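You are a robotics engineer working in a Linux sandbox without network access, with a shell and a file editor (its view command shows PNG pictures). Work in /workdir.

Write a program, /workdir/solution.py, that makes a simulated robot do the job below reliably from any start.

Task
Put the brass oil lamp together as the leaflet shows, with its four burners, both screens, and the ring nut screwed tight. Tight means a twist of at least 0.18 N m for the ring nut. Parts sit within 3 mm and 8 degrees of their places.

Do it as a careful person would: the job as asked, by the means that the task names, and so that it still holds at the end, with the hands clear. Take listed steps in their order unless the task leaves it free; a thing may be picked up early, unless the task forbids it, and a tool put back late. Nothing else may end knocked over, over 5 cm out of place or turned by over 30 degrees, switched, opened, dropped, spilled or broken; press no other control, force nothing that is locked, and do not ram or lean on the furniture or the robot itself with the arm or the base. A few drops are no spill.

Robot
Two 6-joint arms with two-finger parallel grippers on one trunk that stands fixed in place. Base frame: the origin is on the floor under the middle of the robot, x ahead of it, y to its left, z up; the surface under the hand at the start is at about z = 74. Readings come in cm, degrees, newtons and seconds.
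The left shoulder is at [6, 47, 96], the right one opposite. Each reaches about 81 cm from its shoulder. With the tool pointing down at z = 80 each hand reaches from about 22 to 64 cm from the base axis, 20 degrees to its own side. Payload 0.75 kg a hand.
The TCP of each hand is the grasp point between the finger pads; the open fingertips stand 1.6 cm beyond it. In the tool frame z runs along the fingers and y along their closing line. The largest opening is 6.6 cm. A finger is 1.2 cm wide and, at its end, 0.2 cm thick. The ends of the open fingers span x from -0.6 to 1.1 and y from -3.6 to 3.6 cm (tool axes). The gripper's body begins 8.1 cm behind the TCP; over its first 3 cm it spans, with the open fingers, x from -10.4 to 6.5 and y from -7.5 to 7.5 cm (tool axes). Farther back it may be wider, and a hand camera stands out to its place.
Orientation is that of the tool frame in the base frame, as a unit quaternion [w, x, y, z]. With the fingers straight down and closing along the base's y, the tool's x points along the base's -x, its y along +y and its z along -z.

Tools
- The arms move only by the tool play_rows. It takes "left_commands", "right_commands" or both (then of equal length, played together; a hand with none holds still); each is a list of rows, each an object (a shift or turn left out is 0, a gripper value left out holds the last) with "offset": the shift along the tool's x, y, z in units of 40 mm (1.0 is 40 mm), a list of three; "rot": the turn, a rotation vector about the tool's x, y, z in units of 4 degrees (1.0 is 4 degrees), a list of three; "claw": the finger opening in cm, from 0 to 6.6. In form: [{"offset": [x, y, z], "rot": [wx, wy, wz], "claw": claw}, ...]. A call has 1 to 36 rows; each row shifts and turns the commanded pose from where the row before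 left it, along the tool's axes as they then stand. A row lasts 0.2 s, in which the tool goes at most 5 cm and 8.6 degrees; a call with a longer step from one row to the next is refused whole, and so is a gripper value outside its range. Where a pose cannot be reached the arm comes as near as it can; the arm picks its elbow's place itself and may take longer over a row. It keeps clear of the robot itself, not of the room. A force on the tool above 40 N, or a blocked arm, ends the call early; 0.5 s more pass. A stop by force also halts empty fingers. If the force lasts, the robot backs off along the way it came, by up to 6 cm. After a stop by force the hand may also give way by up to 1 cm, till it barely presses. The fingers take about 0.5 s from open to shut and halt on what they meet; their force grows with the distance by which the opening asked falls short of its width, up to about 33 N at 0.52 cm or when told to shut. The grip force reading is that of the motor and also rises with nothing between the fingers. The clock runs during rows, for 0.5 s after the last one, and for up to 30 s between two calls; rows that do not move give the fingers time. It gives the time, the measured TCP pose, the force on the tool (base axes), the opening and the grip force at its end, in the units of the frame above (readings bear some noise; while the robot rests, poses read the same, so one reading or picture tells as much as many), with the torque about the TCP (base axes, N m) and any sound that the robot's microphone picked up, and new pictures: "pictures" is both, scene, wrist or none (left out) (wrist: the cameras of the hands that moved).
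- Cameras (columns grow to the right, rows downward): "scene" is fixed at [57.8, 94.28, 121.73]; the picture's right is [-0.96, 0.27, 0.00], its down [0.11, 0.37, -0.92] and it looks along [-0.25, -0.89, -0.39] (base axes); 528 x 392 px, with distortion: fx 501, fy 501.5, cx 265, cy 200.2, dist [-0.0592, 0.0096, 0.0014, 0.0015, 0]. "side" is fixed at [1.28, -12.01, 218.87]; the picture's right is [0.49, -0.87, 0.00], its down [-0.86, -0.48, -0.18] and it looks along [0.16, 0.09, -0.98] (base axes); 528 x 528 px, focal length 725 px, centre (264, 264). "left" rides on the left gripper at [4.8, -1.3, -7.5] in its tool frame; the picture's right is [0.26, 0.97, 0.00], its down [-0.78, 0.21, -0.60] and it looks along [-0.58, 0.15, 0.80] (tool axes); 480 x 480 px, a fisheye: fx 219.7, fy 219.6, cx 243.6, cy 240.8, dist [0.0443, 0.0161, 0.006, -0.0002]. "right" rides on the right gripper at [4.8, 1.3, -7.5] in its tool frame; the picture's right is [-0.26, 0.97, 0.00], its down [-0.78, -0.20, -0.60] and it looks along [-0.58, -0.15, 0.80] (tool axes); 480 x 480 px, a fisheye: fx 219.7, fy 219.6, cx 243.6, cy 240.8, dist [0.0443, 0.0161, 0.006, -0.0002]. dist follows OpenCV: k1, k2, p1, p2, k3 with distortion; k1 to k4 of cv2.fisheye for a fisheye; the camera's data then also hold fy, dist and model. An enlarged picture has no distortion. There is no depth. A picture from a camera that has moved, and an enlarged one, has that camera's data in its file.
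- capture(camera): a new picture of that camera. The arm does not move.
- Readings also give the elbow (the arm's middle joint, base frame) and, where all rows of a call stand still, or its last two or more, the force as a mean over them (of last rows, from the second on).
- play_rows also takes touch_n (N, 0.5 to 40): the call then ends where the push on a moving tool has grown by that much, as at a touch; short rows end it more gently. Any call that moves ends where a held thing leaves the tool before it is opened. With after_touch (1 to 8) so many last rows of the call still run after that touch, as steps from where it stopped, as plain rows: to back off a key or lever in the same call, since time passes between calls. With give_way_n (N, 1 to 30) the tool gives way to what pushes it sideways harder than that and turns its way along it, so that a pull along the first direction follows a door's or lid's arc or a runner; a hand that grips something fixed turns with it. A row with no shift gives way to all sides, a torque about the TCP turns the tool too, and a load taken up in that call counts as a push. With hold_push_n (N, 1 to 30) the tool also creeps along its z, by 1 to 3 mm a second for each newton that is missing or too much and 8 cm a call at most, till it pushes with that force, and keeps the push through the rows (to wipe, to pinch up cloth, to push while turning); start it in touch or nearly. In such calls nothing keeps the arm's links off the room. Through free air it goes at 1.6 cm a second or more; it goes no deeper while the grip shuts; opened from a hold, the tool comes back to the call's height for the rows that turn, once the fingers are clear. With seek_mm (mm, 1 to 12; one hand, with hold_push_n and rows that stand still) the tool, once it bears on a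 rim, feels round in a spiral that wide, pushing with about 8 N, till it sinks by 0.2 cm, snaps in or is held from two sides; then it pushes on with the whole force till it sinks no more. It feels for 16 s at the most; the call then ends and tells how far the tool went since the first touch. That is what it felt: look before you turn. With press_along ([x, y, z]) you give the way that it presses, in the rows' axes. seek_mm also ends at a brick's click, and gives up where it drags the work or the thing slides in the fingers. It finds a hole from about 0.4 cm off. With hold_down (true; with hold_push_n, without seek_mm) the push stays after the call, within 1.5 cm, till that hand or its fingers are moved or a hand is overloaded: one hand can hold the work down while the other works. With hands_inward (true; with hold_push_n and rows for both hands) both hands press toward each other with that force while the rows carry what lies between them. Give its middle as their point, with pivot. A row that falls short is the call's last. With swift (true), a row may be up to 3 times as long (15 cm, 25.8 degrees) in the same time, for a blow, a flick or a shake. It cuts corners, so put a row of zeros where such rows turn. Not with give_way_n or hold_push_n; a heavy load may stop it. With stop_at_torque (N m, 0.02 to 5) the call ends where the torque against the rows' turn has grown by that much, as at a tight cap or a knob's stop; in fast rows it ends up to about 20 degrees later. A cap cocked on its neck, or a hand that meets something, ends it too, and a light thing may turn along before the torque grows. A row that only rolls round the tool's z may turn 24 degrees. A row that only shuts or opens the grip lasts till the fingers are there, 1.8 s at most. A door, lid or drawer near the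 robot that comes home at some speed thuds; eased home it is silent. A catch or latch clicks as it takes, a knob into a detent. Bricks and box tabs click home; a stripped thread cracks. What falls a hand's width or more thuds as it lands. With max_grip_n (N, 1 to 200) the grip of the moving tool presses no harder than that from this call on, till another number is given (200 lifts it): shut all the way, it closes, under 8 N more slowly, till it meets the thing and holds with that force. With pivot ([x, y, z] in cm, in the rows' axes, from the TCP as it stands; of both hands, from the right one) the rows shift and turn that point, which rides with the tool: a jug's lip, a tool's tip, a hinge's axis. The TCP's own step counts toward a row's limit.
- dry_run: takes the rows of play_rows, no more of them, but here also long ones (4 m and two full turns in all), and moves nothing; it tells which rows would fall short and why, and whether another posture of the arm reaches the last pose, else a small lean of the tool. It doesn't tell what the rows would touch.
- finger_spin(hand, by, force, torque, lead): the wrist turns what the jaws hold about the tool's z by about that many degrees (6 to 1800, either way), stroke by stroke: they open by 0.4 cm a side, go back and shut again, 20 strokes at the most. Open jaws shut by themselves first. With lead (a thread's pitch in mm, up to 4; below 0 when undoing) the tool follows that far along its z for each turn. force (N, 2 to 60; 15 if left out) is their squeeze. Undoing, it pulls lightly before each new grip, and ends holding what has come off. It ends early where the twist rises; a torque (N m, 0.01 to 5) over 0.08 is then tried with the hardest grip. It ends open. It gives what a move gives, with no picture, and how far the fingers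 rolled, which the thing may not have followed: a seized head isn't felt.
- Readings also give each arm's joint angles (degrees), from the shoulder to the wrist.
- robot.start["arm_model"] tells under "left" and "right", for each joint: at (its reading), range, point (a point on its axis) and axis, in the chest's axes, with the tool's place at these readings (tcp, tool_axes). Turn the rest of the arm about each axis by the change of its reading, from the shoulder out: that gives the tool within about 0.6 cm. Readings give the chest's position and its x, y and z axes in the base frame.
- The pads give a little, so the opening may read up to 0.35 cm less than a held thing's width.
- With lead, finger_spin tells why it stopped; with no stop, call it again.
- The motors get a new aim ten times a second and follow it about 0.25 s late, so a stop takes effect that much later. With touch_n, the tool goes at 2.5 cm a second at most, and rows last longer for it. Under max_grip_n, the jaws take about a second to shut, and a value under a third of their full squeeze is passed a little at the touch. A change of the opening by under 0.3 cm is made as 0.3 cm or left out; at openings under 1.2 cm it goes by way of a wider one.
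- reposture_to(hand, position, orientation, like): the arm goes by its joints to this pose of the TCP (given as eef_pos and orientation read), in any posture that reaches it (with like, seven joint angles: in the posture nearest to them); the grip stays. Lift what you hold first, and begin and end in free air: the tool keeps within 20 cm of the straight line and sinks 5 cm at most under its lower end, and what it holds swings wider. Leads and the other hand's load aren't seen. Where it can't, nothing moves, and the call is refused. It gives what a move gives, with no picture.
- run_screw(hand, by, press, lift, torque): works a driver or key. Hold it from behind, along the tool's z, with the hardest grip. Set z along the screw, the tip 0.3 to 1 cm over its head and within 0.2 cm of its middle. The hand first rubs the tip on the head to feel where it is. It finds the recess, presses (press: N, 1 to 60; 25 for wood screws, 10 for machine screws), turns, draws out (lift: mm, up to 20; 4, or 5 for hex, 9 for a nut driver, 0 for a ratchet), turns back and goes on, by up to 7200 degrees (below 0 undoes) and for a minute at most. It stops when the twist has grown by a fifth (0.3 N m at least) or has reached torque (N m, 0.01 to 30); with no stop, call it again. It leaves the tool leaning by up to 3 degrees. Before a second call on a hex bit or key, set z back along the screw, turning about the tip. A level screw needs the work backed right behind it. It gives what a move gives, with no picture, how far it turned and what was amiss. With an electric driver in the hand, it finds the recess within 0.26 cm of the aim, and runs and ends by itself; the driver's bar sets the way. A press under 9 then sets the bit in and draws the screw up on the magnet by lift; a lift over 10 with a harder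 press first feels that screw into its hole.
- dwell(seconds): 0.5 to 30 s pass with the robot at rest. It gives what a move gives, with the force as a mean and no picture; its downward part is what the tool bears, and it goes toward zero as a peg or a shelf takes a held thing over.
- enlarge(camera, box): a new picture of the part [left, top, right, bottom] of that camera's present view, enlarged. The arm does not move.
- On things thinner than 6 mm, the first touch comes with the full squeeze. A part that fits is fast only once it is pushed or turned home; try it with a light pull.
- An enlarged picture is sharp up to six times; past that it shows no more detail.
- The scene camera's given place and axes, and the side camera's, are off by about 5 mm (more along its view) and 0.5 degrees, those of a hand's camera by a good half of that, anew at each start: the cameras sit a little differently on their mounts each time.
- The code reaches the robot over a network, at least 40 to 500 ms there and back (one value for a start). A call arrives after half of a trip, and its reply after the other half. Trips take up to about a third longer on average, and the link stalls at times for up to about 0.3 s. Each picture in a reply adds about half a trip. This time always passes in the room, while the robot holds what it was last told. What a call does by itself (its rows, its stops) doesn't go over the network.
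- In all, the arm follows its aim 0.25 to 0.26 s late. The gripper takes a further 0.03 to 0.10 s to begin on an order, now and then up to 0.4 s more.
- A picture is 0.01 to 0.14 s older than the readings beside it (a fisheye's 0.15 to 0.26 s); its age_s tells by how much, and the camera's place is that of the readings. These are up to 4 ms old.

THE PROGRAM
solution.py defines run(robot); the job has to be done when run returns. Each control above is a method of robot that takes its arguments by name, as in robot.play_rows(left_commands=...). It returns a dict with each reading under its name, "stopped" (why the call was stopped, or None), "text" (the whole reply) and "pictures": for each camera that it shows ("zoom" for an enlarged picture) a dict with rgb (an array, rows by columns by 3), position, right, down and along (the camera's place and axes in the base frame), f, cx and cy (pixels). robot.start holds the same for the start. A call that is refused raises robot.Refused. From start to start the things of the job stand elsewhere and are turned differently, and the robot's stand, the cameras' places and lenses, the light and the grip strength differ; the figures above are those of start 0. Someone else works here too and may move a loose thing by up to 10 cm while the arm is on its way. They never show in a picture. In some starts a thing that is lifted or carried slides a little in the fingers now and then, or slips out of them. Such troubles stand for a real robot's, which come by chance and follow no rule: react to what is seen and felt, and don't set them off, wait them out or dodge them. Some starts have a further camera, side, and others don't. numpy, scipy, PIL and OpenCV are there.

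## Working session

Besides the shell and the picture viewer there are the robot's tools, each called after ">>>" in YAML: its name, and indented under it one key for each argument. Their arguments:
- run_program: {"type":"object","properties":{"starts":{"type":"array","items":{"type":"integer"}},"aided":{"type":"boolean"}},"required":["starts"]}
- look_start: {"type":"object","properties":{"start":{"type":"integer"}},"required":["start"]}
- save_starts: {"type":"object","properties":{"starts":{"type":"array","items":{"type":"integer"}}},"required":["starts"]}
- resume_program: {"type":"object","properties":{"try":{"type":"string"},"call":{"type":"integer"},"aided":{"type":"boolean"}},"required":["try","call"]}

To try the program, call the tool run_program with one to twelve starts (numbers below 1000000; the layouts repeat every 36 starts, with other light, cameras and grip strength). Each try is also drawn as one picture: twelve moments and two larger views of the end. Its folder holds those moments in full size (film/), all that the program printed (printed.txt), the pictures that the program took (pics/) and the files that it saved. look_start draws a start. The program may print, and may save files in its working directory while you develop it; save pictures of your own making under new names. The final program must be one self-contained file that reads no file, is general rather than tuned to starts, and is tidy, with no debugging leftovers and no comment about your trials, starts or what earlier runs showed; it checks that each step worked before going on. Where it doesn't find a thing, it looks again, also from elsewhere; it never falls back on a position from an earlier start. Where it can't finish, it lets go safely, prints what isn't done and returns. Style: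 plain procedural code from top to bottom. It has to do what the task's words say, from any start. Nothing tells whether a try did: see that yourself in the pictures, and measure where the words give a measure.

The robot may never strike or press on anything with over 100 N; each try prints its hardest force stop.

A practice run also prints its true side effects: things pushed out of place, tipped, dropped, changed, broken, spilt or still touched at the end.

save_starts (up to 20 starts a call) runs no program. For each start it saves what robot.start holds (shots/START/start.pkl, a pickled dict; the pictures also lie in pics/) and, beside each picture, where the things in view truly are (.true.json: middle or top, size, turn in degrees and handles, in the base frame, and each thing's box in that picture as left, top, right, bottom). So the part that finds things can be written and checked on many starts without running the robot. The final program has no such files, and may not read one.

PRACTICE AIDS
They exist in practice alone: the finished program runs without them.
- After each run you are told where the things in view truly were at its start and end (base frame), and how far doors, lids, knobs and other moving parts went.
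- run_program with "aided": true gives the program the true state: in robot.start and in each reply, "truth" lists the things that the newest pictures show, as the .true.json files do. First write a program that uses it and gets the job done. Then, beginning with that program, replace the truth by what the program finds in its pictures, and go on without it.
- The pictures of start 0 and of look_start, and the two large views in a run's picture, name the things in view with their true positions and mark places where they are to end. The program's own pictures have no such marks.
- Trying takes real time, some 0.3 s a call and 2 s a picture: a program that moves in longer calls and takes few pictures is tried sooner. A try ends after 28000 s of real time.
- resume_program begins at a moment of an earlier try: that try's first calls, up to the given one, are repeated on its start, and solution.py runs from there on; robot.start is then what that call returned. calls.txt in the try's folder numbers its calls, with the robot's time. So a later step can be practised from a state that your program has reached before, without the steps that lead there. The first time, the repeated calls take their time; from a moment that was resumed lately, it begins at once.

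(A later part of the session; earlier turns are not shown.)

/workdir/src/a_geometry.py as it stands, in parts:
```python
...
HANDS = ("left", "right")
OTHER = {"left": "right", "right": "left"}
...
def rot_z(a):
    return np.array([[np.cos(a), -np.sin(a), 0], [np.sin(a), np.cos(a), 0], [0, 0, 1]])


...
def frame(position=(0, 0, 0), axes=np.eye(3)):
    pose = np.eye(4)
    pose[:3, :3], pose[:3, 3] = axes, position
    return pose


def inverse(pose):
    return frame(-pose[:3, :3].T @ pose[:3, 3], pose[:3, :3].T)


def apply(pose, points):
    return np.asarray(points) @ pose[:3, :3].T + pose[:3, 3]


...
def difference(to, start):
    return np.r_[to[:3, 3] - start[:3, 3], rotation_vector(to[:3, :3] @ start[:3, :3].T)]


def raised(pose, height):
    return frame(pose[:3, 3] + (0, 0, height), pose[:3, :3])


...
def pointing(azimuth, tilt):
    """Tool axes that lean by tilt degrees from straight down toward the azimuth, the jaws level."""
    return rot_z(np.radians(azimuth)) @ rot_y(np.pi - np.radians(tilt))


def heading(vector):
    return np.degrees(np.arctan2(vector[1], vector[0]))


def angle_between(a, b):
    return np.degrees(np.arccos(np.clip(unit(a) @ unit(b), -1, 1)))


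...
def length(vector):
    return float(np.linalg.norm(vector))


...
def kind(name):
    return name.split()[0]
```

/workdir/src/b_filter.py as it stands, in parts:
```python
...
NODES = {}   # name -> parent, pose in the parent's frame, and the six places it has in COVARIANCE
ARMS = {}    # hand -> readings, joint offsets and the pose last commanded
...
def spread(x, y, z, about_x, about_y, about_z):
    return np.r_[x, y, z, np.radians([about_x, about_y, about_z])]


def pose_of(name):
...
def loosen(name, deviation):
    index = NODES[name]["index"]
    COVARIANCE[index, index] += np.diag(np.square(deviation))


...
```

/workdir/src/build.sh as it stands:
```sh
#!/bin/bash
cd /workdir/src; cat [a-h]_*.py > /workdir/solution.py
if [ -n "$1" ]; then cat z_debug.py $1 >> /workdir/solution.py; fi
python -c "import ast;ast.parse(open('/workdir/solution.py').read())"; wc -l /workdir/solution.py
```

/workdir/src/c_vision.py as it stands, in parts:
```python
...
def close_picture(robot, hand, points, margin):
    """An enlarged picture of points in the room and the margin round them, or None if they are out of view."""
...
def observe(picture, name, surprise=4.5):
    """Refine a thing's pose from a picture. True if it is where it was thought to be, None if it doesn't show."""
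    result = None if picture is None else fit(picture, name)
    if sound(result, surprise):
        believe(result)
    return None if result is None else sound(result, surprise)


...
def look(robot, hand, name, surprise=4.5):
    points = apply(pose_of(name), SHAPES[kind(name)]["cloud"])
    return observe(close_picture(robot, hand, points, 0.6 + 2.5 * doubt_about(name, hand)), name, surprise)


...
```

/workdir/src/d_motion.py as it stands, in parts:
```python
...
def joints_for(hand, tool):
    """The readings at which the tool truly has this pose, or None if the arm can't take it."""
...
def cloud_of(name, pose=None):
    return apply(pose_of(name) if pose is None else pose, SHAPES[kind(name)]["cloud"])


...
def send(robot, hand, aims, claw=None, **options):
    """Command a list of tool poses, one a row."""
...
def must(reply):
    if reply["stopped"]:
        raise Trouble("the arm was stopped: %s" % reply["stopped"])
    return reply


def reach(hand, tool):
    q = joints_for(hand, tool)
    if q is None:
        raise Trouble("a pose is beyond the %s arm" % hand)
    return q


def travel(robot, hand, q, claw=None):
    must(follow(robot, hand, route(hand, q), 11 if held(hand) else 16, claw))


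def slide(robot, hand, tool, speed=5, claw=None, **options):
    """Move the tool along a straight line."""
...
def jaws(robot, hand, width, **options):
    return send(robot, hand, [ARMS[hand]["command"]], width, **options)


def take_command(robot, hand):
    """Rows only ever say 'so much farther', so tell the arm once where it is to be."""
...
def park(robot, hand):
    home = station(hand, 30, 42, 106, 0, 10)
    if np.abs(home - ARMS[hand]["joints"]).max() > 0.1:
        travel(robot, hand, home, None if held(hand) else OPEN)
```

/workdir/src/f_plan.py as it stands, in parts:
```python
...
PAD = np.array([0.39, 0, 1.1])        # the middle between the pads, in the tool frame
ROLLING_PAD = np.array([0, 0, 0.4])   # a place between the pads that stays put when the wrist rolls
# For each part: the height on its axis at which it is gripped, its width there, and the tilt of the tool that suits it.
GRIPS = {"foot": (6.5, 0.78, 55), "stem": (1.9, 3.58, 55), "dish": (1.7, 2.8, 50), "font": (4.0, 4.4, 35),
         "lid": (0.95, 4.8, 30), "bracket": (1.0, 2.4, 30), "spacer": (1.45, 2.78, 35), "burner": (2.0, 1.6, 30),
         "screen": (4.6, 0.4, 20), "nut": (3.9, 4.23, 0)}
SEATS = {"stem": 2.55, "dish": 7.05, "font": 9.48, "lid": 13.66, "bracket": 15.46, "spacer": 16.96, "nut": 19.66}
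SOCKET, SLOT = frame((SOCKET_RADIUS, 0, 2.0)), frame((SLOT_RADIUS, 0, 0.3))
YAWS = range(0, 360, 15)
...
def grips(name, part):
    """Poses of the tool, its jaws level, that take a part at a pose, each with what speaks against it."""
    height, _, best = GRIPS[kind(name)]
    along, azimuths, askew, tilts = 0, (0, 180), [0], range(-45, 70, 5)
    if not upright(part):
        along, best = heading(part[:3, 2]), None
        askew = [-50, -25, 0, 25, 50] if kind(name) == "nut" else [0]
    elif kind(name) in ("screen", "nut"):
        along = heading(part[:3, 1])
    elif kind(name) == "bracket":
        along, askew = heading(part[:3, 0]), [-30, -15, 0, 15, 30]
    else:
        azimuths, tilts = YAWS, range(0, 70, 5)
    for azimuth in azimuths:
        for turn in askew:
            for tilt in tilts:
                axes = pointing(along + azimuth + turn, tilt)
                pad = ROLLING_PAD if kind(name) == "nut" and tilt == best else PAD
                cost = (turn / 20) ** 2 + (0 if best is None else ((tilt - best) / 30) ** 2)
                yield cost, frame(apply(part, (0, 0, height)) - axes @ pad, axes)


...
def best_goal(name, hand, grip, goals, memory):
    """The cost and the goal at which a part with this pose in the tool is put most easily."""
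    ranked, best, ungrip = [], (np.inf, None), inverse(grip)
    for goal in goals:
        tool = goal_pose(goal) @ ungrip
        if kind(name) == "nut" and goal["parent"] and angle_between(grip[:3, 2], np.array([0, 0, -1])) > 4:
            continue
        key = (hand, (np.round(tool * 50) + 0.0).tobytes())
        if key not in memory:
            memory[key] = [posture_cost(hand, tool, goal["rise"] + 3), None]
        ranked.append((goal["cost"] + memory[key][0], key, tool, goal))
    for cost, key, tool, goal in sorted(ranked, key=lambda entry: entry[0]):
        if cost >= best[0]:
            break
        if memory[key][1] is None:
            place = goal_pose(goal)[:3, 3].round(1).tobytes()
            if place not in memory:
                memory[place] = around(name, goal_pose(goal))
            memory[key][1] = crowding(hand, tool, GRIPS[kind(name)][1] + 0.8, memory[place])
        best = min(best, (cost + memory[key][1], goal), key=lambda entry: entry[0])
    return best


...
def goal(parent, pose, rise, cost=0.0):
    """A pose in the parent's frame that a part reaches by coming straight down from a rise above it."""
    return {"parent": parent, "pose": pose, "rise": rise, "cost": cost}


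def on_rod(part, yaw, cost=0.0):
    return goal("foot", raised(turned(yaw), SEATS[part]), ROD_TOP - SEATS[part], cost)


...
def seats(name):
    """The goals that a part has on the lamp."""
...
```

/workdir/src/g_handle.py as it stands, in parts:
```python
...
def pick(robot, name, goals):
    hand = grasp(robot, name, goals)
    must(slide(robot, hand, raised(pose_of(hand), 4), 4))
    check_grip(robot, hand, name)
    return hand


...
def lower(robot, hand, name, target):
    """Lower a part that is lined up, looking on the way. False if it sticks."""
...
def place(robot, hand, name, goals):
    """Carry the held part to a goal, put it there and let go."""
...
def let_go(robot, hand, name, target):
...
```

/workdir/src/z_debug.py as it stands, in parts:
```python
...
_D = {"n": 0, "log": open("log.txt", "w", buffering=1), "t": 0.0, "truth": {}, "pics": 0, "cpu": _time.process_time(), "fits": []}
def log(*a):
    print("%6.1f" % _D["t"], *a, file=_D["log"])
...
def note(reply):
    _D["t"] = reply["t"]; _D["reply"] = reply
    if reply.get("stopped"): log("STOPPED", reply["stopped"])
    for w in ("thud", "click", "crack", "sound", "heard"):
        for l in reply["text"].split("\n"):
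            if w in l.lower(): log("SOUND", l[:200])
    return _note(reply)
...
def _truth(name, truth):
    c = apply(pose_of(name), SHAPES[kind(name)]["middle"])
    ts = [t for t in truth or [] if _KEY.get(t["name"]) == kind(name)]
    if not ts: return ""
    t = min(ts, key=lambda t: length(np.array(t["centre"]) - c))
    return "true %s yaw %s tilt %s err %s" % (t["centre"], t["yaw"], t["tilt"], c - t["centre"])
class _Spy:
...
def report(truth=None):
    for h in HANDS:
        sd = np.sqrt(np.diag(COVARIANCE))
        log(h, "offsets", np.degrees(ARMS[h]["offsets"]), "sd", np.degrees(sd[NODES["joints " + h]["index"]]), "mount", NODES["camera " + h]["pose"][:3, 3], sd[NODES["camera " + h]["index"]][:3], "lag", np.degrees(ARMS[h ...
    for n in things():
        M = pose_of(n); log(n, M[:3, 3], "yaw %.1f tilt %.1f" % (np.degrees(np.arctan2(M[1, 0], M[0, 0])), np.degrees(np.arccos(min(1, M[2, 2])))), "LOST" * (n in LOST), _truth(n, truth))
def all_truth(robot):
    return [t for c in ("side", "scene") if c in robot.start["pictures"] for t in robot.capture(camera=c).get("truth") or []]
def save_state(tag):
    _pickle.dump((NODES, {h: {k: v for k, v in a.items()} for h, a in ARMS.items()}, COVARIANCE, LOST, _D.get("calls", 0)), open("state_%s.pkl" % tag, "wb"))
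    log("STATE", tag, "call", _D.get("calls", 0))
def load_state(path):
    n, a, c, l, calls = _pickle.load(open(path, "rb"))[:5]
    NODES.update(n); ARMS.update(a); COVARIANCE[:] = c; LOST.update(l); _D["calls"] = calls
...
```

```bash
cd /workdir; cat src/z_debug.py src/x_t1.py src/x_t2.py dev/p1.py dev/lib.py dev/grid.py
```

```text
# ======================================================== development aids (not part of the final program)
import time as _time, pickle as _pickle, traceback as _tb
np.set_printoptions(precision=2, suppress=True, linewidth=200)
_D = {"n": 0, "log": open("log.txt", "w", buffering=1), "t": 0.0, "truth": {}, "pics": 0, "cpu": _time.process_time(), "fits": []}
def log(*a):
    print("%6.1f" % _D["t"], *a, file=_D["log"])
_note = note
def note(reply):
    _D["t"] = reply["t"]; _D["reply"] = reply
    if reply.get("stopped"): log("STOPPED", reply["stopped"])
    for w in ("thud", "click", "crack", "sound", "heard"):
        for l in reply["text"].split("\n"):
            if w in l.lower(): log("SOUND", l[:200])
    return _note(reply)
_KEY = {"lamp foot": "foot", "baluster stem": "stem", "drip dish": "dish", "oil font": "font", "copper lid": "lid", "screen bracket": "bracket",
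        "ball spacer": "spacer", "ring nut": "nut", "wick burner": "burner", "green screen": "screen", "burner holder": "holder", "leaflet": "leaflet"}
def _truth(name, truth):
    c = apply(pose_of(name), SHAPES[kind(name)]["middle"])
    ts = [t for t in truth or [] if _KEY.get(t["name"]) == kind(name)]
    if not ts: return ""
    t = min(ts, key=lambda t: length(np.array(t["centre"]) - c))
    return "true %s yaw %s tilt %s err %s" % (t["centre"], t["yaw"], t["tilt"], c - t["centre"])
class _Spy:
    def __init__(self, robot): self.r = robot; self.start = robot.start; self.Refused = robot.Refused
    def __getattr__(self, k):
        def call(**kw):
            r = getattr(self.r, k)(**kw); _D["calls"] = _D.get("calls", 0) + 1
            if k in ("capture", "enlarge"):
                _D["pics"] += 1; _D["truth"] = r.get("truth")
                for p in r["pictures"].values(): p["id"] = _D["pics"]; p["truth"] = r.get("truth")
            return r
        return call
_fit = fit
def fit(picture, name):
    r = _fit(picture, name); _D["n"] += 1
    im = picture["rgb"][..., ::-1].copy()
    if r is not None:
        for u in r["places"]: cv2.circle(im, tuple(np.round(u * 16).astype(int).tolist()), 12, (255, 0, 255) if sound(r) else (255, 255, 0), -1, cv2.LINE_AA, 4)
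        r["name"] = name; r["truth"] = picture.get("truth")
    txt = "none" if r is None else "e%.2f f%.2f s%.1f n%d%s" % (r["edges"], r["filled"], r["surprise"], len(r["places"]), "" if sound(r) else " BAD")
    cv2.putText(im, txt, (4, 470), 0, .55, (0, 255, 255), 1)
    cv2.imwrite("f%03d_%s.jpg" % (_D["n"], name.replace(" ", "")), im, [1, 88])
    log("  fit f%03d pic %d %s %s: %s" % (_D["n"], picture.get("id", 0), picture["hand"], name, txt))
    if _D.get("keep") and r is not None and sound(r) and name not in HANDS:
        _D["fits"].append((name, {k: picture[k] for k in ("id", "f", "cx", "cy", "hand")}, inverse(pose_of("camera " + picture["hand"])) @ pose_of(name), r["information"], r["pull"], ARMS[picture["hand"]]["joints"].copy()))
    return r
_believe = believe
def believe(r):
    n = r.get("name", ""); n = n if n in NODES and kind(n) in SHAPES else None
    a = pose_of(n) if n else None
    _believe(r)
    if n: d = difference(pose_of(n), a); log("     -> %s at %s moved %s %s" % (n, pose_of(n)[:3, 3], d[:3], np.degrees(d[3:])), _truth(n, r["truth"]))
def report(truth=None):
    for h in HANDS:
        sd = np.sqrt(np.diag(COVARIANCE))
        log(h, "offsets", np.degrees(ARMS[h]["offsets"]), "sd", np.degrees(sd[NODES["joints " + h]["index"]]), "mount", NODES["camera " + h]["pose"][:3, 3], sd[NODES["camera " + h]["index"]][:3], "lag", np.degrees(ARMS[h]["lag"]).round(2).tolist())
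    for n in things():
        M = pose_of(n); log(n, M[:3, 3], "yaw %.1f tilt %.1f" % (np.degrees(np.arctan2(M[1, 0], M[0, 0])), np.degrees(np.arccos(min(1, M[2, 2])))), "LOST" * (n in LOST), _truth(n, truth))
def all_truth(robot):
    return [t for c in ("side", "scene") if c in robot.start["pictures"] for t in robot.capture(camera=c).get("truth") or []]
def save_state(tag):
    _pickle.dump((NODES, {h: {k: v for k, v in a.items()} for h, a in ARMS.items()}, COVARIANCE, LOST, _D.get("calls", 0)), open("state_%s.pkl" % tag, "wb"))
    log("STATE", tag, "call", _D.get("calls", 0))
def load_state(path):
    n, a, c, l, calls = _pickle.load(open(path, "rb"))[:5]
    NODES.update(n); ARMS.update(a); COVARIANCE[:] = c; LOST.update(l); _D["calls"] = calls
_jaws = jaws
def jaws(robot, hand, width, **k):
    r = _jaws(robot, hand, width, **k); log("  jaws", hand, width, "->", r[hand + "_gripper_width"], r[hand + "_gripper_force"], r[hand + "_wrist_force"]); return r
_follow = follow
def follow(robot, hand, path, speed, claw=None, free=True, **k):
    r = _follow(robot, hand, path, speed, claw, free, **k); T = pose_of(hand); d = difference(T, tool_at(hand, path[-1]))
    log("  move", hand, "call", _D.get("calls", 0), T[:3, 3], "az %.0f tilt %.0f" % (heading(T[:3, 2]), angle_between(T[:3, 2], np.array([0, 0, -1.0]))), "miss", d[:3], "%.1f" % np.degrees(length(d[3:])), "F", r[hand + "_wrist_force"], "w", r[hand + "_gripper_width"]); return r
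def _traced(fn):
    def wrapped(*a, **k):
        log(">", fn.__name__, *[x for x in a if isinstance(x, (str, int, float))])
        try: return fn(*a, **k)
        except Trouble as e: log("<", fn.__name__, "TROUBLE", e); raise
    return wrapped
for _n in ("scan", "pick", "place", "fetch", "screw", "relocate", "watch", "insert", "let_go", "search", "refind", "stand_up", "grasp", "check_foot", "slide_foot", "find_again"):
    if _n in globals(): globals()[_n] = _traced(globals()[_n])
ORDER = ["stem", "dish", "font", "burner 1", "burner 2", "burner 3", "burner 4", "lid", "bracket", "spacer"]
def run(robot):
    robot = _Spy(robot)
    try:
        begin(robot); survey(robot); save_state("survey"); log("table", pose_of("table")[:3, 3])
        check_foot(robot)
        site, blockers = lamp_site(); log("site", site, blockers)
        for name in blockers:
            goals = stopovers(name, 0, site); place(robot, pick(robot, name, goals), name, goals)
        if length(site - pose_of("foot")[:3, 3]) > 1: slide_foot(robot, site)
        save_state("foot")
        for name in ORDER:
            goals = seats(name)
            place(robot, pick(robot, name, goals), name, goals); save_state(name.replace(" ", ""))
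    except Exception: print(_tb.format_exc()[-600:])
    report(all_truth(robot))
    print("t", _D["t"], "pics", _D["pics"], "cpu", _time.process_time() - _D["cpu"])
def rolled(hand, tool, roll):
    q = reach(hand, tool); q[5] = np.radians(roll); return q
def screw(robot, hand):
    name = "nut"; target = carry(robot, hand, name, seats(name)); rise = target["rise"]
    base = holding(name, target, rise)
    watch(robot, OTHER[hand], raised(goal_pose(target), rise)[:3, 3], [tool_at(hand, rolled(hand, base, r)) for r in (0, -90, -45, 45, 90)])
    line_up(robot, hand, name, target); save_state("lined")
    log("in hand", NODES[name]["pose"][:3, 3], NODES[name]["pose"][:3, 2])
    for h in (rise - 0.4, rise - 0.9):
        r = slide(robot, hand, holding(name, target, h), 2, free=False)
        compare(robot, hand, name, "foot", pose_of(name)[:3, 3]); log("down", h, off_goal(name, target)[:3], r[hand + "_wrist_force"])
    for stroke in range(8):
        q = ARMS[hand]["joints"].copy(); h = off_goal(name, target)[2]
        end = rolled(hand, raised(holding(name, target, h), -0.3), 90)
        r = follow(robot, hand, [end], 5, free=False, stop_at_torque=0.3)
        log("stroke", stroke, np.degrees(ARMS[hand]["joints"]), r[hand + "_torque"], r[hand + "_wrist_force"], r["stopped"])
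        compare(robot, hand, name, "foot", pose_of(name)[:3, 3]); log("nut", off_goal(name, target)[:3], angle_between(pose_of(name)[:3, 2], np.array([0, 0, 1.])), _truth(name, _D["truth"]))
        if r["stopped"]: break
        jaws(robot, hand, 5.6); put(name, "foot", pose_of(name), spread(0.05, 0.05, 0.1, 2, 2, 2))
        q = ARMS[hand]["joints"].copy(); q[5] -= np.pi
        follow(robot, hand, [q], 5)
        for eye in HANDS: look(robot, eye, name)
        log("free nut", off_goal(name, target)[:3], angle_between(pose_of(name)[:3, 2], np.array([0, 0, 1.])), _truth(name, _D["truth"]))
        jaws(robot, hand, 0); put(name, hand, pose_of(name), spread(0.05, 0.05, 0.05, 1, 1, 2))
        target = on_rod(name, heading((inverse(pose_of("foot")) @ pose_of(name))[:3, 0]))
def run(robot):
    robot = _Spy(robot)
    try:
        load_state("/workdir/runs/015_start3/state_spacer.pkl"); note(robot.start)
        site = pose_of("foot")[:3, 3]
        for k in range(4):
            goals = next_goals("nut"); c, h, g = plan("nut", goals)
            if best_goal("nut", h, g, goals, {})[1]["parent"]: break
            place(robot, pick(robot, "nut", goals), "nut", goals); save_state("stood%d" % k)
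        hand = pick(robot, "nut", seats("nut")); screw(robot, hand)
    except Exception: print(_tb.format_exc()[-600:])
    report(all_truth(robot))
    print("t", _D["t"], "pics", _D["pics"], "cpu", _time.process_time() - _D["cpu"])
from lib import *
import time
class R: pass
def setup(s):
    r=R(); r.start=load(s); begin(r); n={}
    for t in truth(s):
        k=KEY[t['name']]; n[k]=n.get(k,0)+1
        put(k+(' %d'%n[k] if k in('burner','screen') else ''),None,true_pose(t),np.zeros(6))
    put('table',None,frame((min(pose_of(n)[0,3]-{'dish':9,'foot':8}.get(n,3) for n in things() if n!='holder'),0,TABLE)),np.zeros(6))
    if 'leaflet' not in NODES: put('leaflet',None,frame((70,0,TABLE)),np.zeros(6))
    for h in HANDS: ARMS[h]['joints']=station(h,30,42,106,0,10)
def desc(tool): return "az%4.0f t%3.0f%s"%(heading(tool[:3,2]),angle_between(tool[:3,2],np.array([0,0,-1.])),'F' if tool[2,0]>0.01 else ' ')
def do(name,goals,out):
    c,h,g=plan(name,goals)
    if h is None: out.append((name+' FAIL',99)); return False
    c2,t=best_goal(name,h,g,goals,{}); a=desc(pose_of(name)@inverse(g)); put(name,t['parent'],goal_pose(t),np.zeros(6)); c-=t['cost']
    out.append(("%s %s %.1f(%.1f)"%(name,h[0],c,c2-t['cost'])+('' if t['parent'] else ' @%.0f,%.0f%s'%(*goal_pose(t)[:2,3],'' if upright(goal_pose(t)) else 'L')),c if t['parent'] else 50)); return True
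if __name__=="__main__":
  for s in map(int,sys.argv[1:]):
    setup(s); t0=time.time(); f0=pose_of('foot')[:2,3]; out=[]
    site,blockers=lamp_site()
    for name in blockers: do(name,stopovers(name,site),out)
    if length(site-pose_of('foot')[:3,3])>.1: do('foot',[goal(None,frame(site,pose_of('foot')[:3,:3]),0)],out)
    for name in ['stem','dish','font','burner 1','burner 2','burner 3','burner 4','lid','bracket','spacer','nut','screen 1','screen 2']:
        for k in range(4):
            if not do(name,next_goals(name),out) or NODES[name]['parent']: break
        else: out.append((name+' LOOP',99))
    print(s,f0.round(),'%.0fs'%(time.time()-t0),'; '.join(o for o,c in out if c>float(os.environ.get('C',6))),flush=True)
import glob,sys,os
sys.path.insert(0,'/workdir/dev')
exec(''.join(open(f).read() for f in sorted(glob.glob('/workdir/src/[a-h]_*.py'))))
import pickle,json
from truth import truth,load
np.set_printoptions(precision=2,suppress=True,linewidth=200)
KEY={"lamp foot": "foot", "baluster stem": "stem", "drip dish": "dish", "oil font": "font", "copper lid": "lid", "screen bracket": "bracket",
        "ball spacer": "spacer", "ring nut": "nut", "wick burner": "burner", "green screen": "screen", "burner holder": "holder", "leaflet": "leaflet"}
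def true_pose(t):
    k=KEY[t['name']]; R=rot_z(np.radians(t['yaw']+(45 if k=='font' else 90 if k=='leaflet' else 0)))@rot_x(np.radians(t['tilt']))
    M=frame(np.array(t['centre'])-R@SHAPES[k]['middle'],R)
    if t['tilt']==0 and abs(M[2,3]-74)<.15: M[2,3]=74
    return M
import sys,cv2,numpy as np
# grid.py out ncols scale files...
out=sys.argv[1]; n=int(sys.argv[2]); sc=float(sys.argv[3])
ims=[]
for f in sys.argv[4:]:
    im=cv2.imread(f); im=cv2.resize(im,None,fx=sc,fy=sc,interpolation=cv2.INTER_AREA if sc<1 else cv2.INTER_CUBIC)
    cv2.putText(im,f.split('/')[-1][:-4],(4,14),0,0.45,(0,255,255),1); ims.append(im)
H=max(i.shape[0] for i in ims); W=max(i.shape[1] for i in ims)
ims=[cv2.copyMakeBorder(i,0,H-i.shape[0],0,W-i.shape[1],0) for i in ims]
while len(ims)%n: ims.append(ims[0]*0)
cv2.imwrite(out,np.vstack([np.hstack(ims[i:i+n]) for i in range(0,len(ims),n)]))
```

View /workdir/start0/pics/000_scene.png

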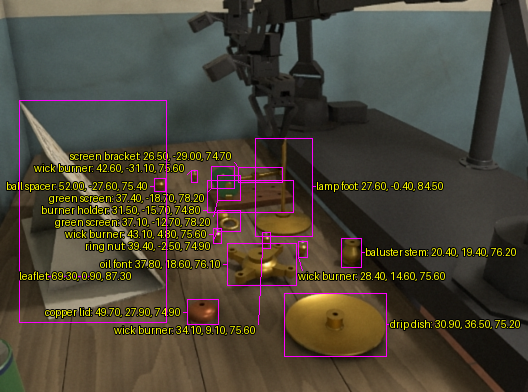

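View /workdir/dev/leaf.png

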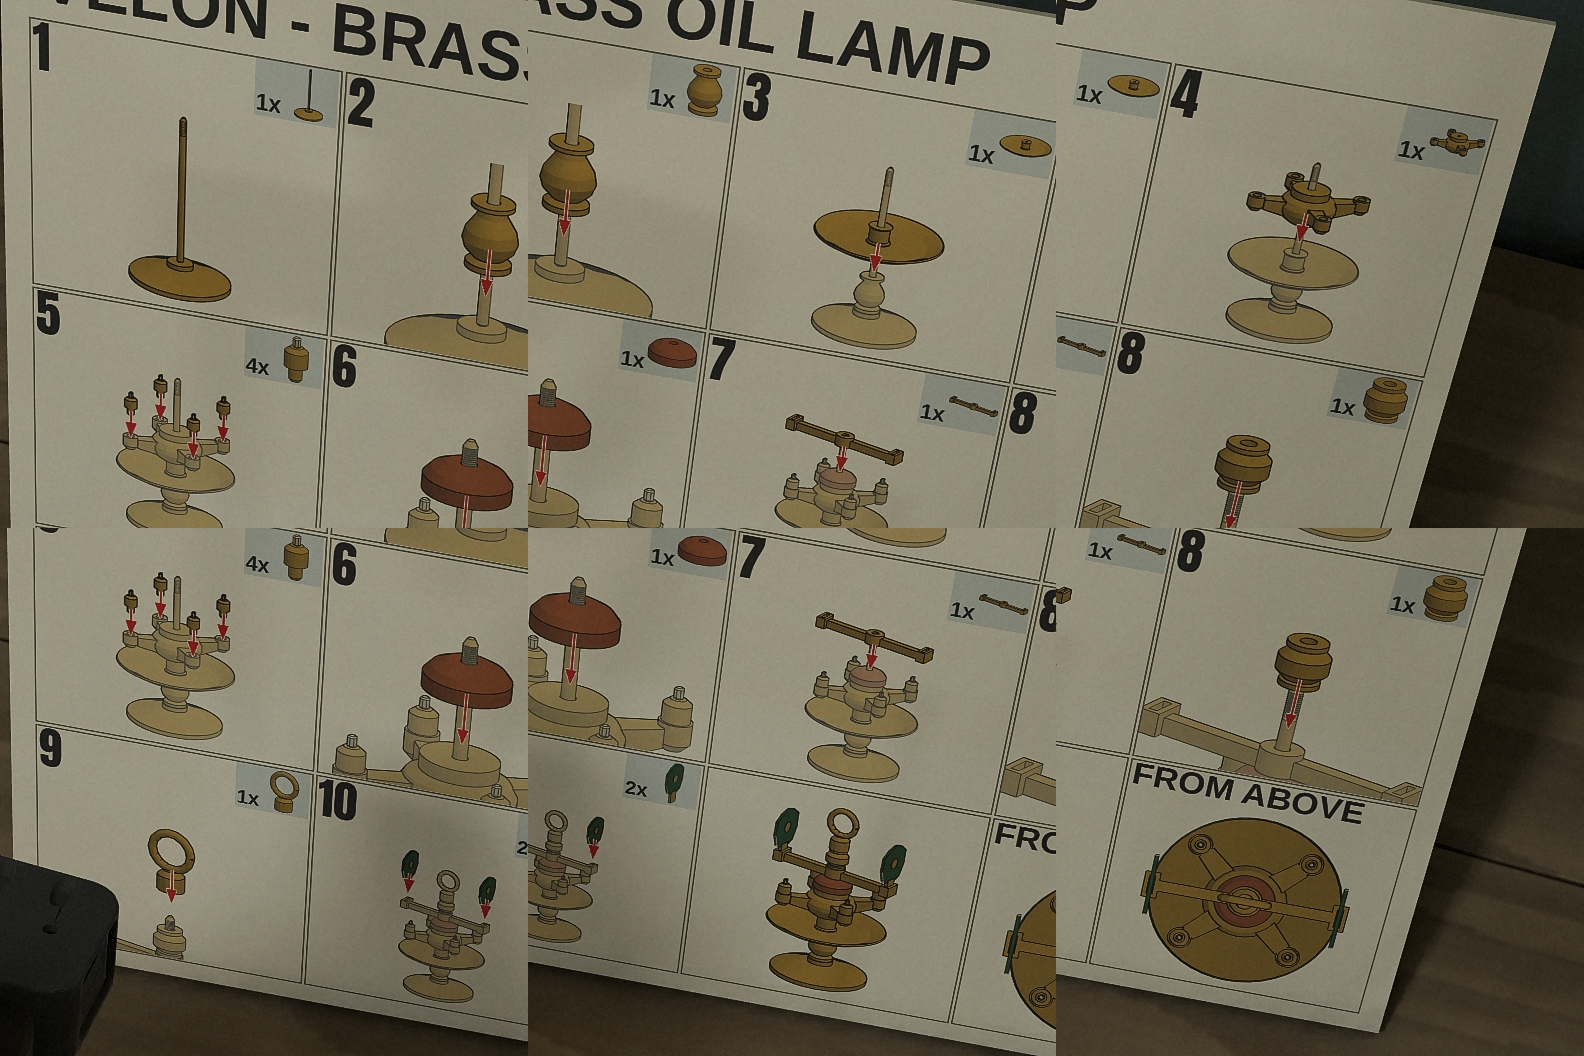

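```bash
cd /workdir; ls runs/018_start3 | grep -v "^f[0-9]"; grep -v "fit f\|  ->" runs/018_start3/log.txt | cut -c1-200 | tail -110 | head -90
```

```text
calls.txt
film
film.png
log.txt
pics
printed.txt
solution.py
state_lined.pkl
state_stood0.pkl
state_stood1.pkl
state_stood2.pkl
state_stood3.pkl
 938.5   jaws left 0 -> 4.05 21.9 [6.2, -14.1, 7.6]
 940.7   move left call 652 [30.34 -5.   83.15] az 48 tilt 10 miss [ 0.04 -0.09  0.24] 0.4 F [-0.2, -0.2, -7.3] w 4.05
 940.7 > place left nut
 952.0   move left call 655 [43.03 20.86 82.97] az 169 tilt 10 miss [-0.07  0.01  0.06] 0.1 F [1.4, -1.4, 3.7] w 4.05
 954.8   move left call 659 [43.02 20.92 80.83] az 178 tilt 10 miss [-0.03  0.01 -0.08] 0.3 F [0.9, -0.9, 3.4] w 4.05
 956.5   move left call 660 [43.13 20.87 79.78] az -179 tilt 9 miss [ 0.08 -0.03  0.08] 0.3 F [1.7, -2.6, 2.5] w 4.05
 957.9   move left call 661 [43.16 20.92 78.99] az 180 tilt 9 miss [0.11 0.01 0.08] 0.4 F [4.1, -0.4, 8.0] w 4.05
 957.9 > let_go left nut
 958.9   jaws left 5.23 -> 5.24 0.1 [2.8, -0.1, 3.5]
 961.0   move left call 663 [43.76 20.78 83.03] az 179 tilt 9 miss [ 0.01 -0.14  0.18] 0.2 F [-1.1, 0.0, -4.7] w 5.24
 961.0 rests [0.1  0.01 0.  ] [ 0.   -0.   -0.13]
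 961.0 STATE stood3 call 664
 961.0 > pick nut
 961.0 > grasp nut
 963.2   move left call 665 [42.79 21.   85.43] az 35 tilt 0 miss [ 0.07 -0.01  0.12] 0.3 F [10.9, -6.8, -1.8] w 6.24
 965.4   move left call 667 [42.66 21.04 82.72] az 127 tilt 0 miss [-0.04 -0.   -0.09] 0.3 F [0.7, -0.8, 3.4] w 6.24
 967.0   move left call 668 [42.66 21.08 80.73] az -19 tilt 0 miss [-0.04  0.04 -0.08] 0.2 F [0.7, -1.7, 4.1] w 6.24
 968.6   move left call 670 [42.74 21.03 79.32] az -105 tilt 0 miss [ 0.03 -0.01  0.02] 0.2 F [-0.9, -0.1, 3.1] w 6.24
 970.2   move left call 672 [42.74 20.99 78.77] az -85 tilt 0 miss [ 0.01 -0.04  0.07] 0.1 F [-2.4, 0.7, 3.7] w 6.24
 971.2   move left call 673 [42.65 21.13 78.2 ] az -94 tilt 0 miss [-0.08  0.09 -0.15] 0.1 F [-3.5, 1.8, 2.9] w 6.24
 972.7   jaws left 0 -> 3.94 21.5 [-3.9, 2.3, 3.9]
 975.1   move left call 675 [42.75 21.24 82.26] az 99 tilt 0 miss [0.04 0.03 0.08] 0.2 F [-0.2, 0.2, -7.0] w 3.94
 980.4   move left call 677 [ 35.97   7.02 102.3 ] az 21 tilt 1 miss [ 0.11  0.   -0.01] 0.5 F [-10.0, 13.7, -7.3] w 3.94
 980.4 > watch right
 984.3   move right call 679 [ 27.46 -10.25 105.05] az 60 tilt 40 miss [-0.08  0.01 -0.12] 0.2 F [-3.1, -8.1, -1.6] w 6.56
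 985.7   move left call 681 [ 35.72   7.02 102.47] az 24 tilt 1 miss [-0.1   0.01  0.19] 0.3 F [11.4, -15.3, 4.4] w 3.94
 988.1   move left call 684 [ 35.79   6.91 100.94] az 16 tilt 1 miss [-0.   -0.06  0.15] 0.3 F [8.2, -10.7, 2.7] w 3.94
 990.1   move left call 687 [ 35.79   6.95 100.06] az 25 tilt 1 miss [-0.01 -0.02 -0.03] 0.2 F [9.2, -12.4, 1.3] w 3.94
 991.9   move left call 690 [35.82  6.92 99.85] az 22 tilt 1 miss [ 0.02 -0.06  0.21] 0.2 F [8.8, -12.7, 2.6] w 3.94
 991.9 off [ 0.01 -0.08  1.99] [-0.15 -0.06 -0.21] [ True  True]
 991.9 STATE lined call 692
 991.9 in hand [-0.06 -0.06  4.17] [-0.    0.02 -1.  ]
 994.6   move left call 693 [35.81  7.05 98.83] az 29 tilt 1 miss [-0.    0.06 -0.06] 0.0 F [9.7, -12.6, 2.9] w 3.94
 994.6 down 1.0400000000000014 [-0.03  0.06  0.98] [9.7, -12.6, 2.9]
 996.8   move left call 696 [35.9   7.12 98.46] az 30 tilt 2 miss [0.08 0.13 0.07] 0.4 F [4.6, -5.2, 12.5] w 3.92
 996.8 down 0.5400000000000013 [0.09 0.15 0.67] [4.6, -5.2, 12.5]
1001.9   move left call 699 [36.05  6.99 98.44] az 15 tilt 2 miss [0.24 0.08 0.25] 0.7 F [-2.0, 2.9, -7.9] w 3.92
1001.9 stroke 0 [-52.86  28.72  62.99  -0.29  88.87  89.59] [-0.47, -0.48, 0.06] [-2.0, 2.9, -7.9] None
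1001.9 nut [0.02 0.01 0.74] 1.2119986938736418 true [35.7, 7.1, 97.5] yaw 125.0 tilt 0 err [ 0.25 -0.19 -0.09]
1003.7   jaws left 5.6 -> 5.62 0.0 [-0.9, 1.8, -3.3]
1010.8   move left call 703 [35.72  6.91 98.65] az 1 tilt 2 miss [-0.12 -0.11  0.14] 0.2 F [4.8, -5.0, -0.6] w 5.62
1010.8 free nut [-0.14 -0.06  0.78] 0.23662720313217492 true [35.7, 7.1, 97.5] yaw 125.0 tilt 0 err [ 0.19 -0.16 -0.04]
1013.0   jaws left 0 -> 3.94 21.8 [3.7, -5.7, 0.1]
1020.0   move left call 707 [36.12  7.1  98.49] az 7 tilt 2 miss [0.33 0.18 0.13] 0.9 F [-0.2, 2.8, -0.1] w 3.97
1020.0 stroke 1 [-52.75  28.53  63.31  -0.15  88.44  89.44] [0.18, 0.17, 0.04] [-0.2, 2.8, -0.1] None
1020.0 nut [ 0.01 -0.01  0.71] 0.928095549246191 true [35.8, 7.0, 97.4] yaw -54.0 tilt 0 err [ 0.18 -0.01 -0.01]
1021.8   jaws left 5.6 -> 5.56 0.0 [0.5, -0.6, 3.0]
1028.8   move left call 711 [35.99  7.06 98.16] az 22 tilt 2 miss [ 0.    0.08 -0.29] 0.6 F [-1.8, 2.6, 0.7] w 5.56
1028.8 free nut [-0.13 -0.13  0.69] 0.19064921908018237 true [35.8, 7.0, 97.4] yaw -54.0 tilt 0 err [ 0.12 -0.08 -0.03]
1031.6   jaws left 0 -> 3.89 22.3 [2.9, -4.3, 6.6]
1038.6   move left call 715 [35.97  6.99 97.74] az 33 tilt 2 miss [-0.14 -0.12 -0.07] 0.4 F [3.6, -6.3, 10.8] w 3.75
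1038.6 stroke 2 [-53.15  29.4   63.32   0.28  88.52  89.5 ] [0.19, 0.02, 0.06] [3.6, -6.3, 10.8] None
1038.6 nut [0.1  0.09 0.54] 1.432683192563037 true [35.7, 7.0, 97.4] yaw 128.0 tilt 0 err [ 0.4   0.08 -0.18]
1040.1   jaws left 5.6 -> 5.56 0.0 [-7.0, 8.3, -2.5]
1047.1   move left call 719 [36.14  7.11 97.51] az 45 tilt 3 miss [ 0.02  0.05 -0.33] 0.6 F [1.3, -1.6, 1.6] w 5.56
1047.1 free nut [0.13 0.13 0.57] 0.24223823696929547 true [35.7, 7.0, 97.4] yaw 128.0 tilt 0 err [ 0.42  0.1  -0.15]
1049.3   jaws left 0 -> 3.65 21.5 [0.9, -1.6, 5.3]
1056.5   move left call 723 [35.84  6.86 97.14] az 52 tilt 2 miss [-0.04 -0.01  0.05] 0.9 F [-4.1, 5.8, 1.7] w 3.54
1056.5 stroke 3 [-53.15  30.12  63.26   0.17  88.62  89.14] [-0.06, 0.01, 0.08] [-4.1, 5.8, 1.7] None
1056.5 nut [0.14 0.12 0.52] 2.0565133020480744 true [35.8, 7.0, 97.3] yaw -52.0 tilt 0 err [ 0.29  0.   -0.1 ]
1058.2   jaws left 5.6 -> 5.56 0.1 [-0.7, 2.7, 1.9]
1065.2   move left call 727 [35.88  6.93 97.03] az 56 tilt 2 miss [-0.04 -0.04 -0.19] 0.4 F [-3.7, 5.4, -1.1] w 5.56
1065.2 free nut [0.06 0.06 0.55] 0.04963195501599711 true [35.8, 7.0, 97.3] yaw -53.0 tilt 0 err [ 0.26  0.03 -0.07]
1067.7   jaws left 0 -> 3.59 21.9 [-6.9, 9.6, 0.8]
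1074.7   move left call 731 [35.92  6.98 96.57] az 69 tilt 3 miss [ 0.22  0.26 -0.08] 1.2 F [-5.6, 10.9, 0.0] w 3.48
1074.7 stroke 4 [-53.05  30.8   63.27   0.2   88.76  89.13] [-0.45, -0.27, 0.09] [-5.6, 10.9, 0.0] None
1074.7 nut [-0.1   0.12  0.16] 4.818969301148296 true [35.7, 7.0, 97.2] yaw 134.0 tilt 0 err [ 0.09 -0.14 -0.37]
1076.5   jaws left 5.6 -> 5.59 0.1 [-6.2, 9.6, -2.1]
1083.5   move left call 735 [35.73  6.85 96.43] az 75 tilt 2 miss [-0.08 -0.07 -0.16] 0.3 F [-5.3, 6.9, -1.3] w 5.59
1083.5 free nut [-0.33 -0.03  0.18] 4.580170304201379 true [35.7, 7.0, 97.2] yaw 134.0 tilt 0 err [-0.13 -0.29 -0.35]
1085.7   jaws left 0 -> 3.1 21.4 [-3.7, 5.3, -0.6]
1094.7   move left call 739 [36.03  7.17 96.23] az -121 tilt 2 miss [-0.18  0.12  0.14] 1.0 F [-0.4, -1.6, -7.1] w 3.0
1094.7 stroke 5 [-51.21  28.92  67.08  -4.04  84.65  88.91] [0.29, 0.36, 0.05] [-0.4, -1.6, -7.1] None
1094.7 nut [0.11 0.17 0.24] 3.611346742037993 true [35.8, 7.0, 97.2] yaw -37.0 tilt 0 err [ 0.39  0.31 -0.29]
1096.6   jaws left 5.6 -> 5.59 0.2 [3.9, -5.1, -2.6]
1103.6   move left call 743 [36.19  7.34 96.8 ] az -108 tilt 2 miss [0.03 0.12 0.4 ] 0.9 F [0.1, -0.6, -3.5] w 5.59
1103.6 free nut [0.13 0.14 0.36] 0.27231281841833094 true [35.8, 6.9, 97.2] yaw -38.0 tilt 0 err [ 0.3   0.18 -0.16]
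1105.9   jaws left 0 -> 3.29 21.3 [6.7, -8.4, 0.1]
1113.1   move left call 747 [35.44  6.4  96.47] az -107 tilt 3 miss [-0.59 -0.67  0.07] 0.8 F [-10.4, 5.6, -0.4] w 3.13
1113.1 stroke 6 [-52.04  28.72  66.92  -4.34  84.1   88.84] [-0.33, -0.13, 0.11] [-10.4, 5.6, -0.4] None
1113.1 nut [-0.1  -0.13  0.3 ] 3.6223404713021043 true [35.6, 7.0, 97.1] yaw 141.0 tilt 0 err [ 0.34 -0.05 -0.13]
1114.9   jaws left 5.6 -> 5.62 0.1 [-6.2, 7.8, -2.6]
1121.9   move left call 751 [36.15  6.73 96.56] az -90 tilt 3 miss [ 0.07 -0.15  0.01] 0.4 F [-1.0, 1.3, 1.6] w 5.62
1121.9 free nut [0.48 0.32 0.29] 2.9849923402297964 true [35.6, 7.0, 97.1] yaw 140.0 tilt 0 err [ 0.89  0.37 -0.14]
1124.2   jaws left 0 -> 3.38 22.1 [-6.3, 8.0, 0.5]
1131.7   move left call 755 [35.59  6.64 96.33] az 59 tilt 1 miss [-0.02  0.26  0.16] 1.3 F [-12.6, 16.1, 0.3] w 2.32
1131.7 stroke 7 [-53.15  30.18  64.82  -1.25  86.72  88.99] [-0.23, -0.25, 0.09] [-12.6, 16.1, 0.3] None
1131.7 nut [-0.72 -0.79  0.11] 1.6530155704102876 true [35.8, 6.9, 97.1] yaw -4.0 tilt 0 err [-0.62 -0.84 -0.31]
1133.4   jaws left 5.6 -> 5.64 0.0 [-8.0, 11.0, -3.2]
1140.4   move left call 759 [35.76  6.32 96.4 ] az 27 tilt 1 miss [ 0.12 -0.08  0.05] 0.5 F [2.6, -2.0, 3.0] w 5.64
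```

```bash
cd /workdir/src; python - <<'E'
s=open('f_plan.py').read()
s=s.replace('''        if kind(name) == "nut" and goal["parent"] and angle_between(grip[:3, 2], np.array([0, 0, -1])) > 4:
            continue
''','')
s=s.replace('''"spacer": 16.96, "nut": 19.66}
''','''"spacer": 16.96, "nut": 20.38}
NUT_HOME, PITCH = 19.66, 0.125   # the nut's seat is the start of the thread; it is screwed down to here
''')
s=s.replace('''ROLLING_PAD = np.array([0, 0, 0.4])   # a place between the pads that stays put when the wrist rolls
''','')
s=s.replace('''                pad = ROLLING_PAD if kind(name) == "nut" and tilt == best else PAD
''','')
s=s.replace('- axes @ pad, axes)','- axes @ PAD, axes)')
s=s.replace('"nut": (3.9, 4.23, 0)}','"nut": (3.9, 4.23, 20)}')
open('f_plan.py','w').write(s)
E
cat > x_t2.py <<'E'
def roll(robot, hand, degrees, pace=8, sink=0.0, **options):
    start, count = ARMS[hand]["command"], int(abs(degrees) / pace) + 1
    return send(robot, hand, [start @ frame((0, 0, sink * k / count), rot_z(np.radians(degrees * k / count)))
                              for k in range(1, count + 1)], **options)

def on_ring(hand):
    """The pose in which a hand takes the nut's ring from straight above with half a turn to spare."""
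    nut = NODES["nut"]["pose"]
    ring = pose_of("foot") @ frame((0, 0, nut[2, 3] + GRIPS["nut"][0] + 0.4))
    tools = [ring @ frame(axes=pointing(heading(nut[:3, 1]) + turn, 0)) for turn in (0, 180)]
    postures = [joints_for(hand, tool) for tool in tools]
    return next((tool for tool, q in zip(tools, postures) if q is not None and -171 < np.degrees(q[5]) < -9), None)

def see_nut(robot, hand):
    point = apply(pose_of("nut"), (0, 0, 2.5))
    for eye in (OTHER[hand], hand):
        picture = close_picture(robot, eye, np.r_[cloud_of("nut"), cloud_of("spacer")], 1.0)
        r = [observe(picture, name) for name in ("spacer", "nut")]
    log("nut", NODES["nut"]["pose"][:3, 3] - (0, 0, NUT_HOME), heading(NODES["nut"]["pose"][:3, 0]), r, _truth("nut", _D["truth"]), [(t["yaw"], t["centre"]) for t in _D["truth"] if t["name"] in ("screen bracket", "oil font", "lamp foot", "ball spacer")])

def screw(robot, hand):
    tool = on_ring(hand); log("ring", tool)
    if tool is None:
        ring = pose_of("foot") @ frame((0, 0, NODES["nut"]["pose"][2, 3] + 4.3))
        log([np.degrees(joints_for(hand, ring @ frame(axes=pointing(heading(NODES["nut"]["pose"][:3, 1]) + turn, 0)))) for turn in (0, 180)])
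    travel(robot, hand, reach(hand, raised(tool, 4)), 5.8)
    for height in (2, 0.7):
        must(slide(robot, hand, raised(on_ring(hand), height)))
        see_nut(robot, hand)
    must(slide(robot, hand, on_ring(hand)))
    for stroke in range(22):
        off = difference(pose_of(hand), on_ring(hand)); log("hand off", off[:3], np.degrees(off[3:]))
        if length(off[:2]) > 0.2 or abs(off[2]) > 0.3 or abs(off[5]) > 0.1:
            must(slide(robot, hand, raised(on_ring(hand), 0.5))); must(slide(robot, hand, on_ring(hand)))
        save_state("stroke%d" % stroke)
        jaws(robot, hand, 0); before = ARMS[hand]["joints"][5]; start = ARMS[hand]["command"]; p0 = pose_of(hand)
        near = NODES["nut"]["pose"][2, 3] - NUT_HOME < 0.2
        if near:
            for k in range(12):
                r = roll(robot, hand, 15, 2, stop_at_torque=0.25)
                log("   part", k, np.degrees(ARMS[hand]["joints"][5]), r[hand + "_torque"], r[hand + "_gripper_width"], r["stopped"])
                if r["stopped"] or abs(r[hand + "_torque"][2]) > 0.35: break
        else:
            r = roll(robot, hand, 180, 8, 0.1, stop_at_torque=0.25)
        turn = ARMS[hand]["joints"][5] - before
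        log("stroke", stroke, np.degrees(turn), difference(pose_of(hand), p0)[:3], r[hand + "_torque"], r[hand + "_wrist_force"], r[hand + "_gripper_width"], r["stopped"])
        done = r["stopped"] or abs(r[hand + "_torque"][2]) > 0.35
        if done:
            log(r["text"]); r = note(robot.dwell(seconds=1)); log(r["text"])
        jaws(robot, hand, 5.8)
        NODES["nut"]["pose"] = NODES["nut"]["pose"] @ frame((0, 0, -PITCH * turn / 2 / np.pi), rot_z(-turn))
        loosen("nut", spread(0, 0, 0.04, 0, 0, 4)); loosen("foot", spread(0.08, 0.08, 0, 0, 0, 1))
        if done: break
        roll(robot, hand, -180, 8, 0 if near else -0.04)
        see_nut(robot, hand)
    see_nut(robot, hand)
    must(slide(robot, hand, raised(pose_of(hand), 5)))
    take_command(robot, hand)
    loosen("foot", spread(0.2, 0.2, 0, 0, 0, 6)); loosen("bracket", spread(0, 0, 0, 0, 0, 6))
    for eye in HANDS:
        for name in ("font", "bracket"): look(robot, eye, name)
    log("bracket to font", heading((inverse(pose_of("font")) @ pose_of("bracket"))[:3, 0]))

def run(robot):
    robot = _Spy(robot)
    try:
        load_state("/workdir/runs/018_start3/state_lined.pkl"); note(robot.start)
        hand = "left"; target = on_rod("nut", heading((inverse(pose_of("foot")) @ pose_of("nut"))[:3, 0]))
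        log(lower(robot, hand, "nut", target)); let_go(robot, hand, "nut", target)
        screw(robot, hand); save_state("screwed")
        for name in ("screen 1", "screen 2"):
            goals = seats(name)
            place(robot, pick(robot, name, goals), name, goals); save_state(name.replace(" ", ""))
        for hand in HANDS: park(robot, hand)
    except Exception: print(_tb.format_exc()[-600:])
    report(all_truth(robot))
    print("t", _D["t"], "pics", _D["pics"], "cpu", _time.process_time() - _D["cpu"])
E
./build.sh x_t2.py; sed -n '688,696p' ../runs/018_start3/calls.txt | cut -c1-150
```

```text
1691 /workdir/solution.py
688 990.2 s enlarge
689 990.6 s enlarge
690 991.9 s play_rows
691 992.0 s enlarge
692 992.4 s enlarge
693 994.6 s play_rows
694 994.7 s enlarge
695 995.2 s enlarge
696 996.8 s play_rows
```

>>> resume_program:
  try: "018_start3"
  call: 692
  aided: true

```text
start 3: the program ran to its end; ended at 1001 s after 10 calls; force stops 0; side effects: none; picture: runs/019_start3/film.png
truly, at the start (base frame, cm): lamp foot middle [51.1, 3.4, 84.5], turned 95.0 degrees; baluster stem middle [32.9, 10.8, 76.2], turned -15.0 degrees; drip dish middle [40.3, 28.8, 75.2], turned 91.0 degrees; oil font middle [57.5, 24.9, 76.1], turned -175.0 degrees; wick burner middle [39.6, -27.3, 75.6], turned -131.0 degrees; wick burner middle [37.0, -3.8, 75.6], turned 69.0 degrees; wick burner middle [39.3, 0.6, 75.6], turned 55.0 degrees; wick burner middle [62.2, 5.5, 75.6], turned 108.0 degrees; copper lid middle [65.0, 42.0, 74.9], turned -75.0 degrees; screen bracket middle [57.1, -17.1, 74.7], turned 95.0 degrees; ball spacer middle [30.5, 1.4, 75.4], turned 170.0 degrees; green screen middle [48.7, -10.4, 78.2], turned -87.0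 degrees; green screen middle [49.1, -16.3, 78.2], turned -87.0 degrees; ring nut middle [48.8, -25.8, 74.9], turned 89.0 degrees; burner holder middle [43.1, -13.4, 74.8], turned -87.0 degrees
truly, at the end (base frame, cm): lamp foot middle [35.7, 7.0, 84.5], turned 94.0 degrees; baluster stem middle [35.7, 7.0, 78.8], turned -15.0 degrees; drip dish middle [35.7, 7.0, 82.3], turned 118.0 degrees; oil font middle [35.7, 7.0, 85.6], turned 131.0 degrees; wick burner middle [35.3, 0.8, 87.1], turned -88.0 degrees; wick burner middle [29.5, 7.4, 87.1], turned 29.0 degrees; wick burner middle [36.1, 13.2, 87.1], turned 69.0 degrees; wick burner middle [41.9, 6.6, 87.1], turned 44.0 degrees; copper lid middle [35.7, 7.0, 88.6], turned -125.0 degrees; screen bracket middle [35.7, 7.0, 90.2], turned 124.0 degrees; ball spacer middle [35.7, 7.0, 92.3], turned 165.0 degrees; green screen middle [48.7, -10.4, 78.2], turned -87.0 degrees; green screen middle [49.1, -16.3, 78.2], turned -87.0 degrees; ring nut middle [35.7, 7.0, 97.5], turned -136.0 degrees; burner holder middle [43.1, -13.4, 74.8], turned -87.0 degrees
ion was the direct cause of the following exception:

Traceback (most recent call last):
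  File "solution.py", line 1684, in run
    screw(robot, hand); save_state("screwed")
    ~~~~~^^^^^^^^^^^^^
  File "solution.py", line 1639, in screw
    log([np.degrees(joints_for(hand, ring @ frame(axes=pointing(heading(NODES["nut"]["pose"][:3, 1]) + turn, 0)))) for turn in (0, 180)])
         ~~~~~~~~~~^^^^^^^^^^^^^^^^^^^^^^^^^^^^^^^^^^^^^^^^^^^^^^^^^^^^^^^^^^^^^^^^^^^^^^^^^^^^^^^^^^^^^^^^^^^^^^^
TypeError: loop of ufunc does not support argument 0 of type NoneType which has no callable degrees method

t 1000.4 pics 6 cpu 2.46114855
```

```bash
cd /workdir/src; python - <<'E'
s=open('x_t2.py').read()
s=s.replace("-171 < np.degrees(q[5]) < -9","-135 < np.degrees(q[5]) <= 46")
s=s.replace("r = roll(robot, hand, 180, 8, 0.1,","r = roll(robot, hand, 90 - np.degrees(before), 8, 0.1,")
open('x_t2.py','w').write(s)
E
./build.sh x_t2.py
```

```text
1691 /workdir/solution.py
```

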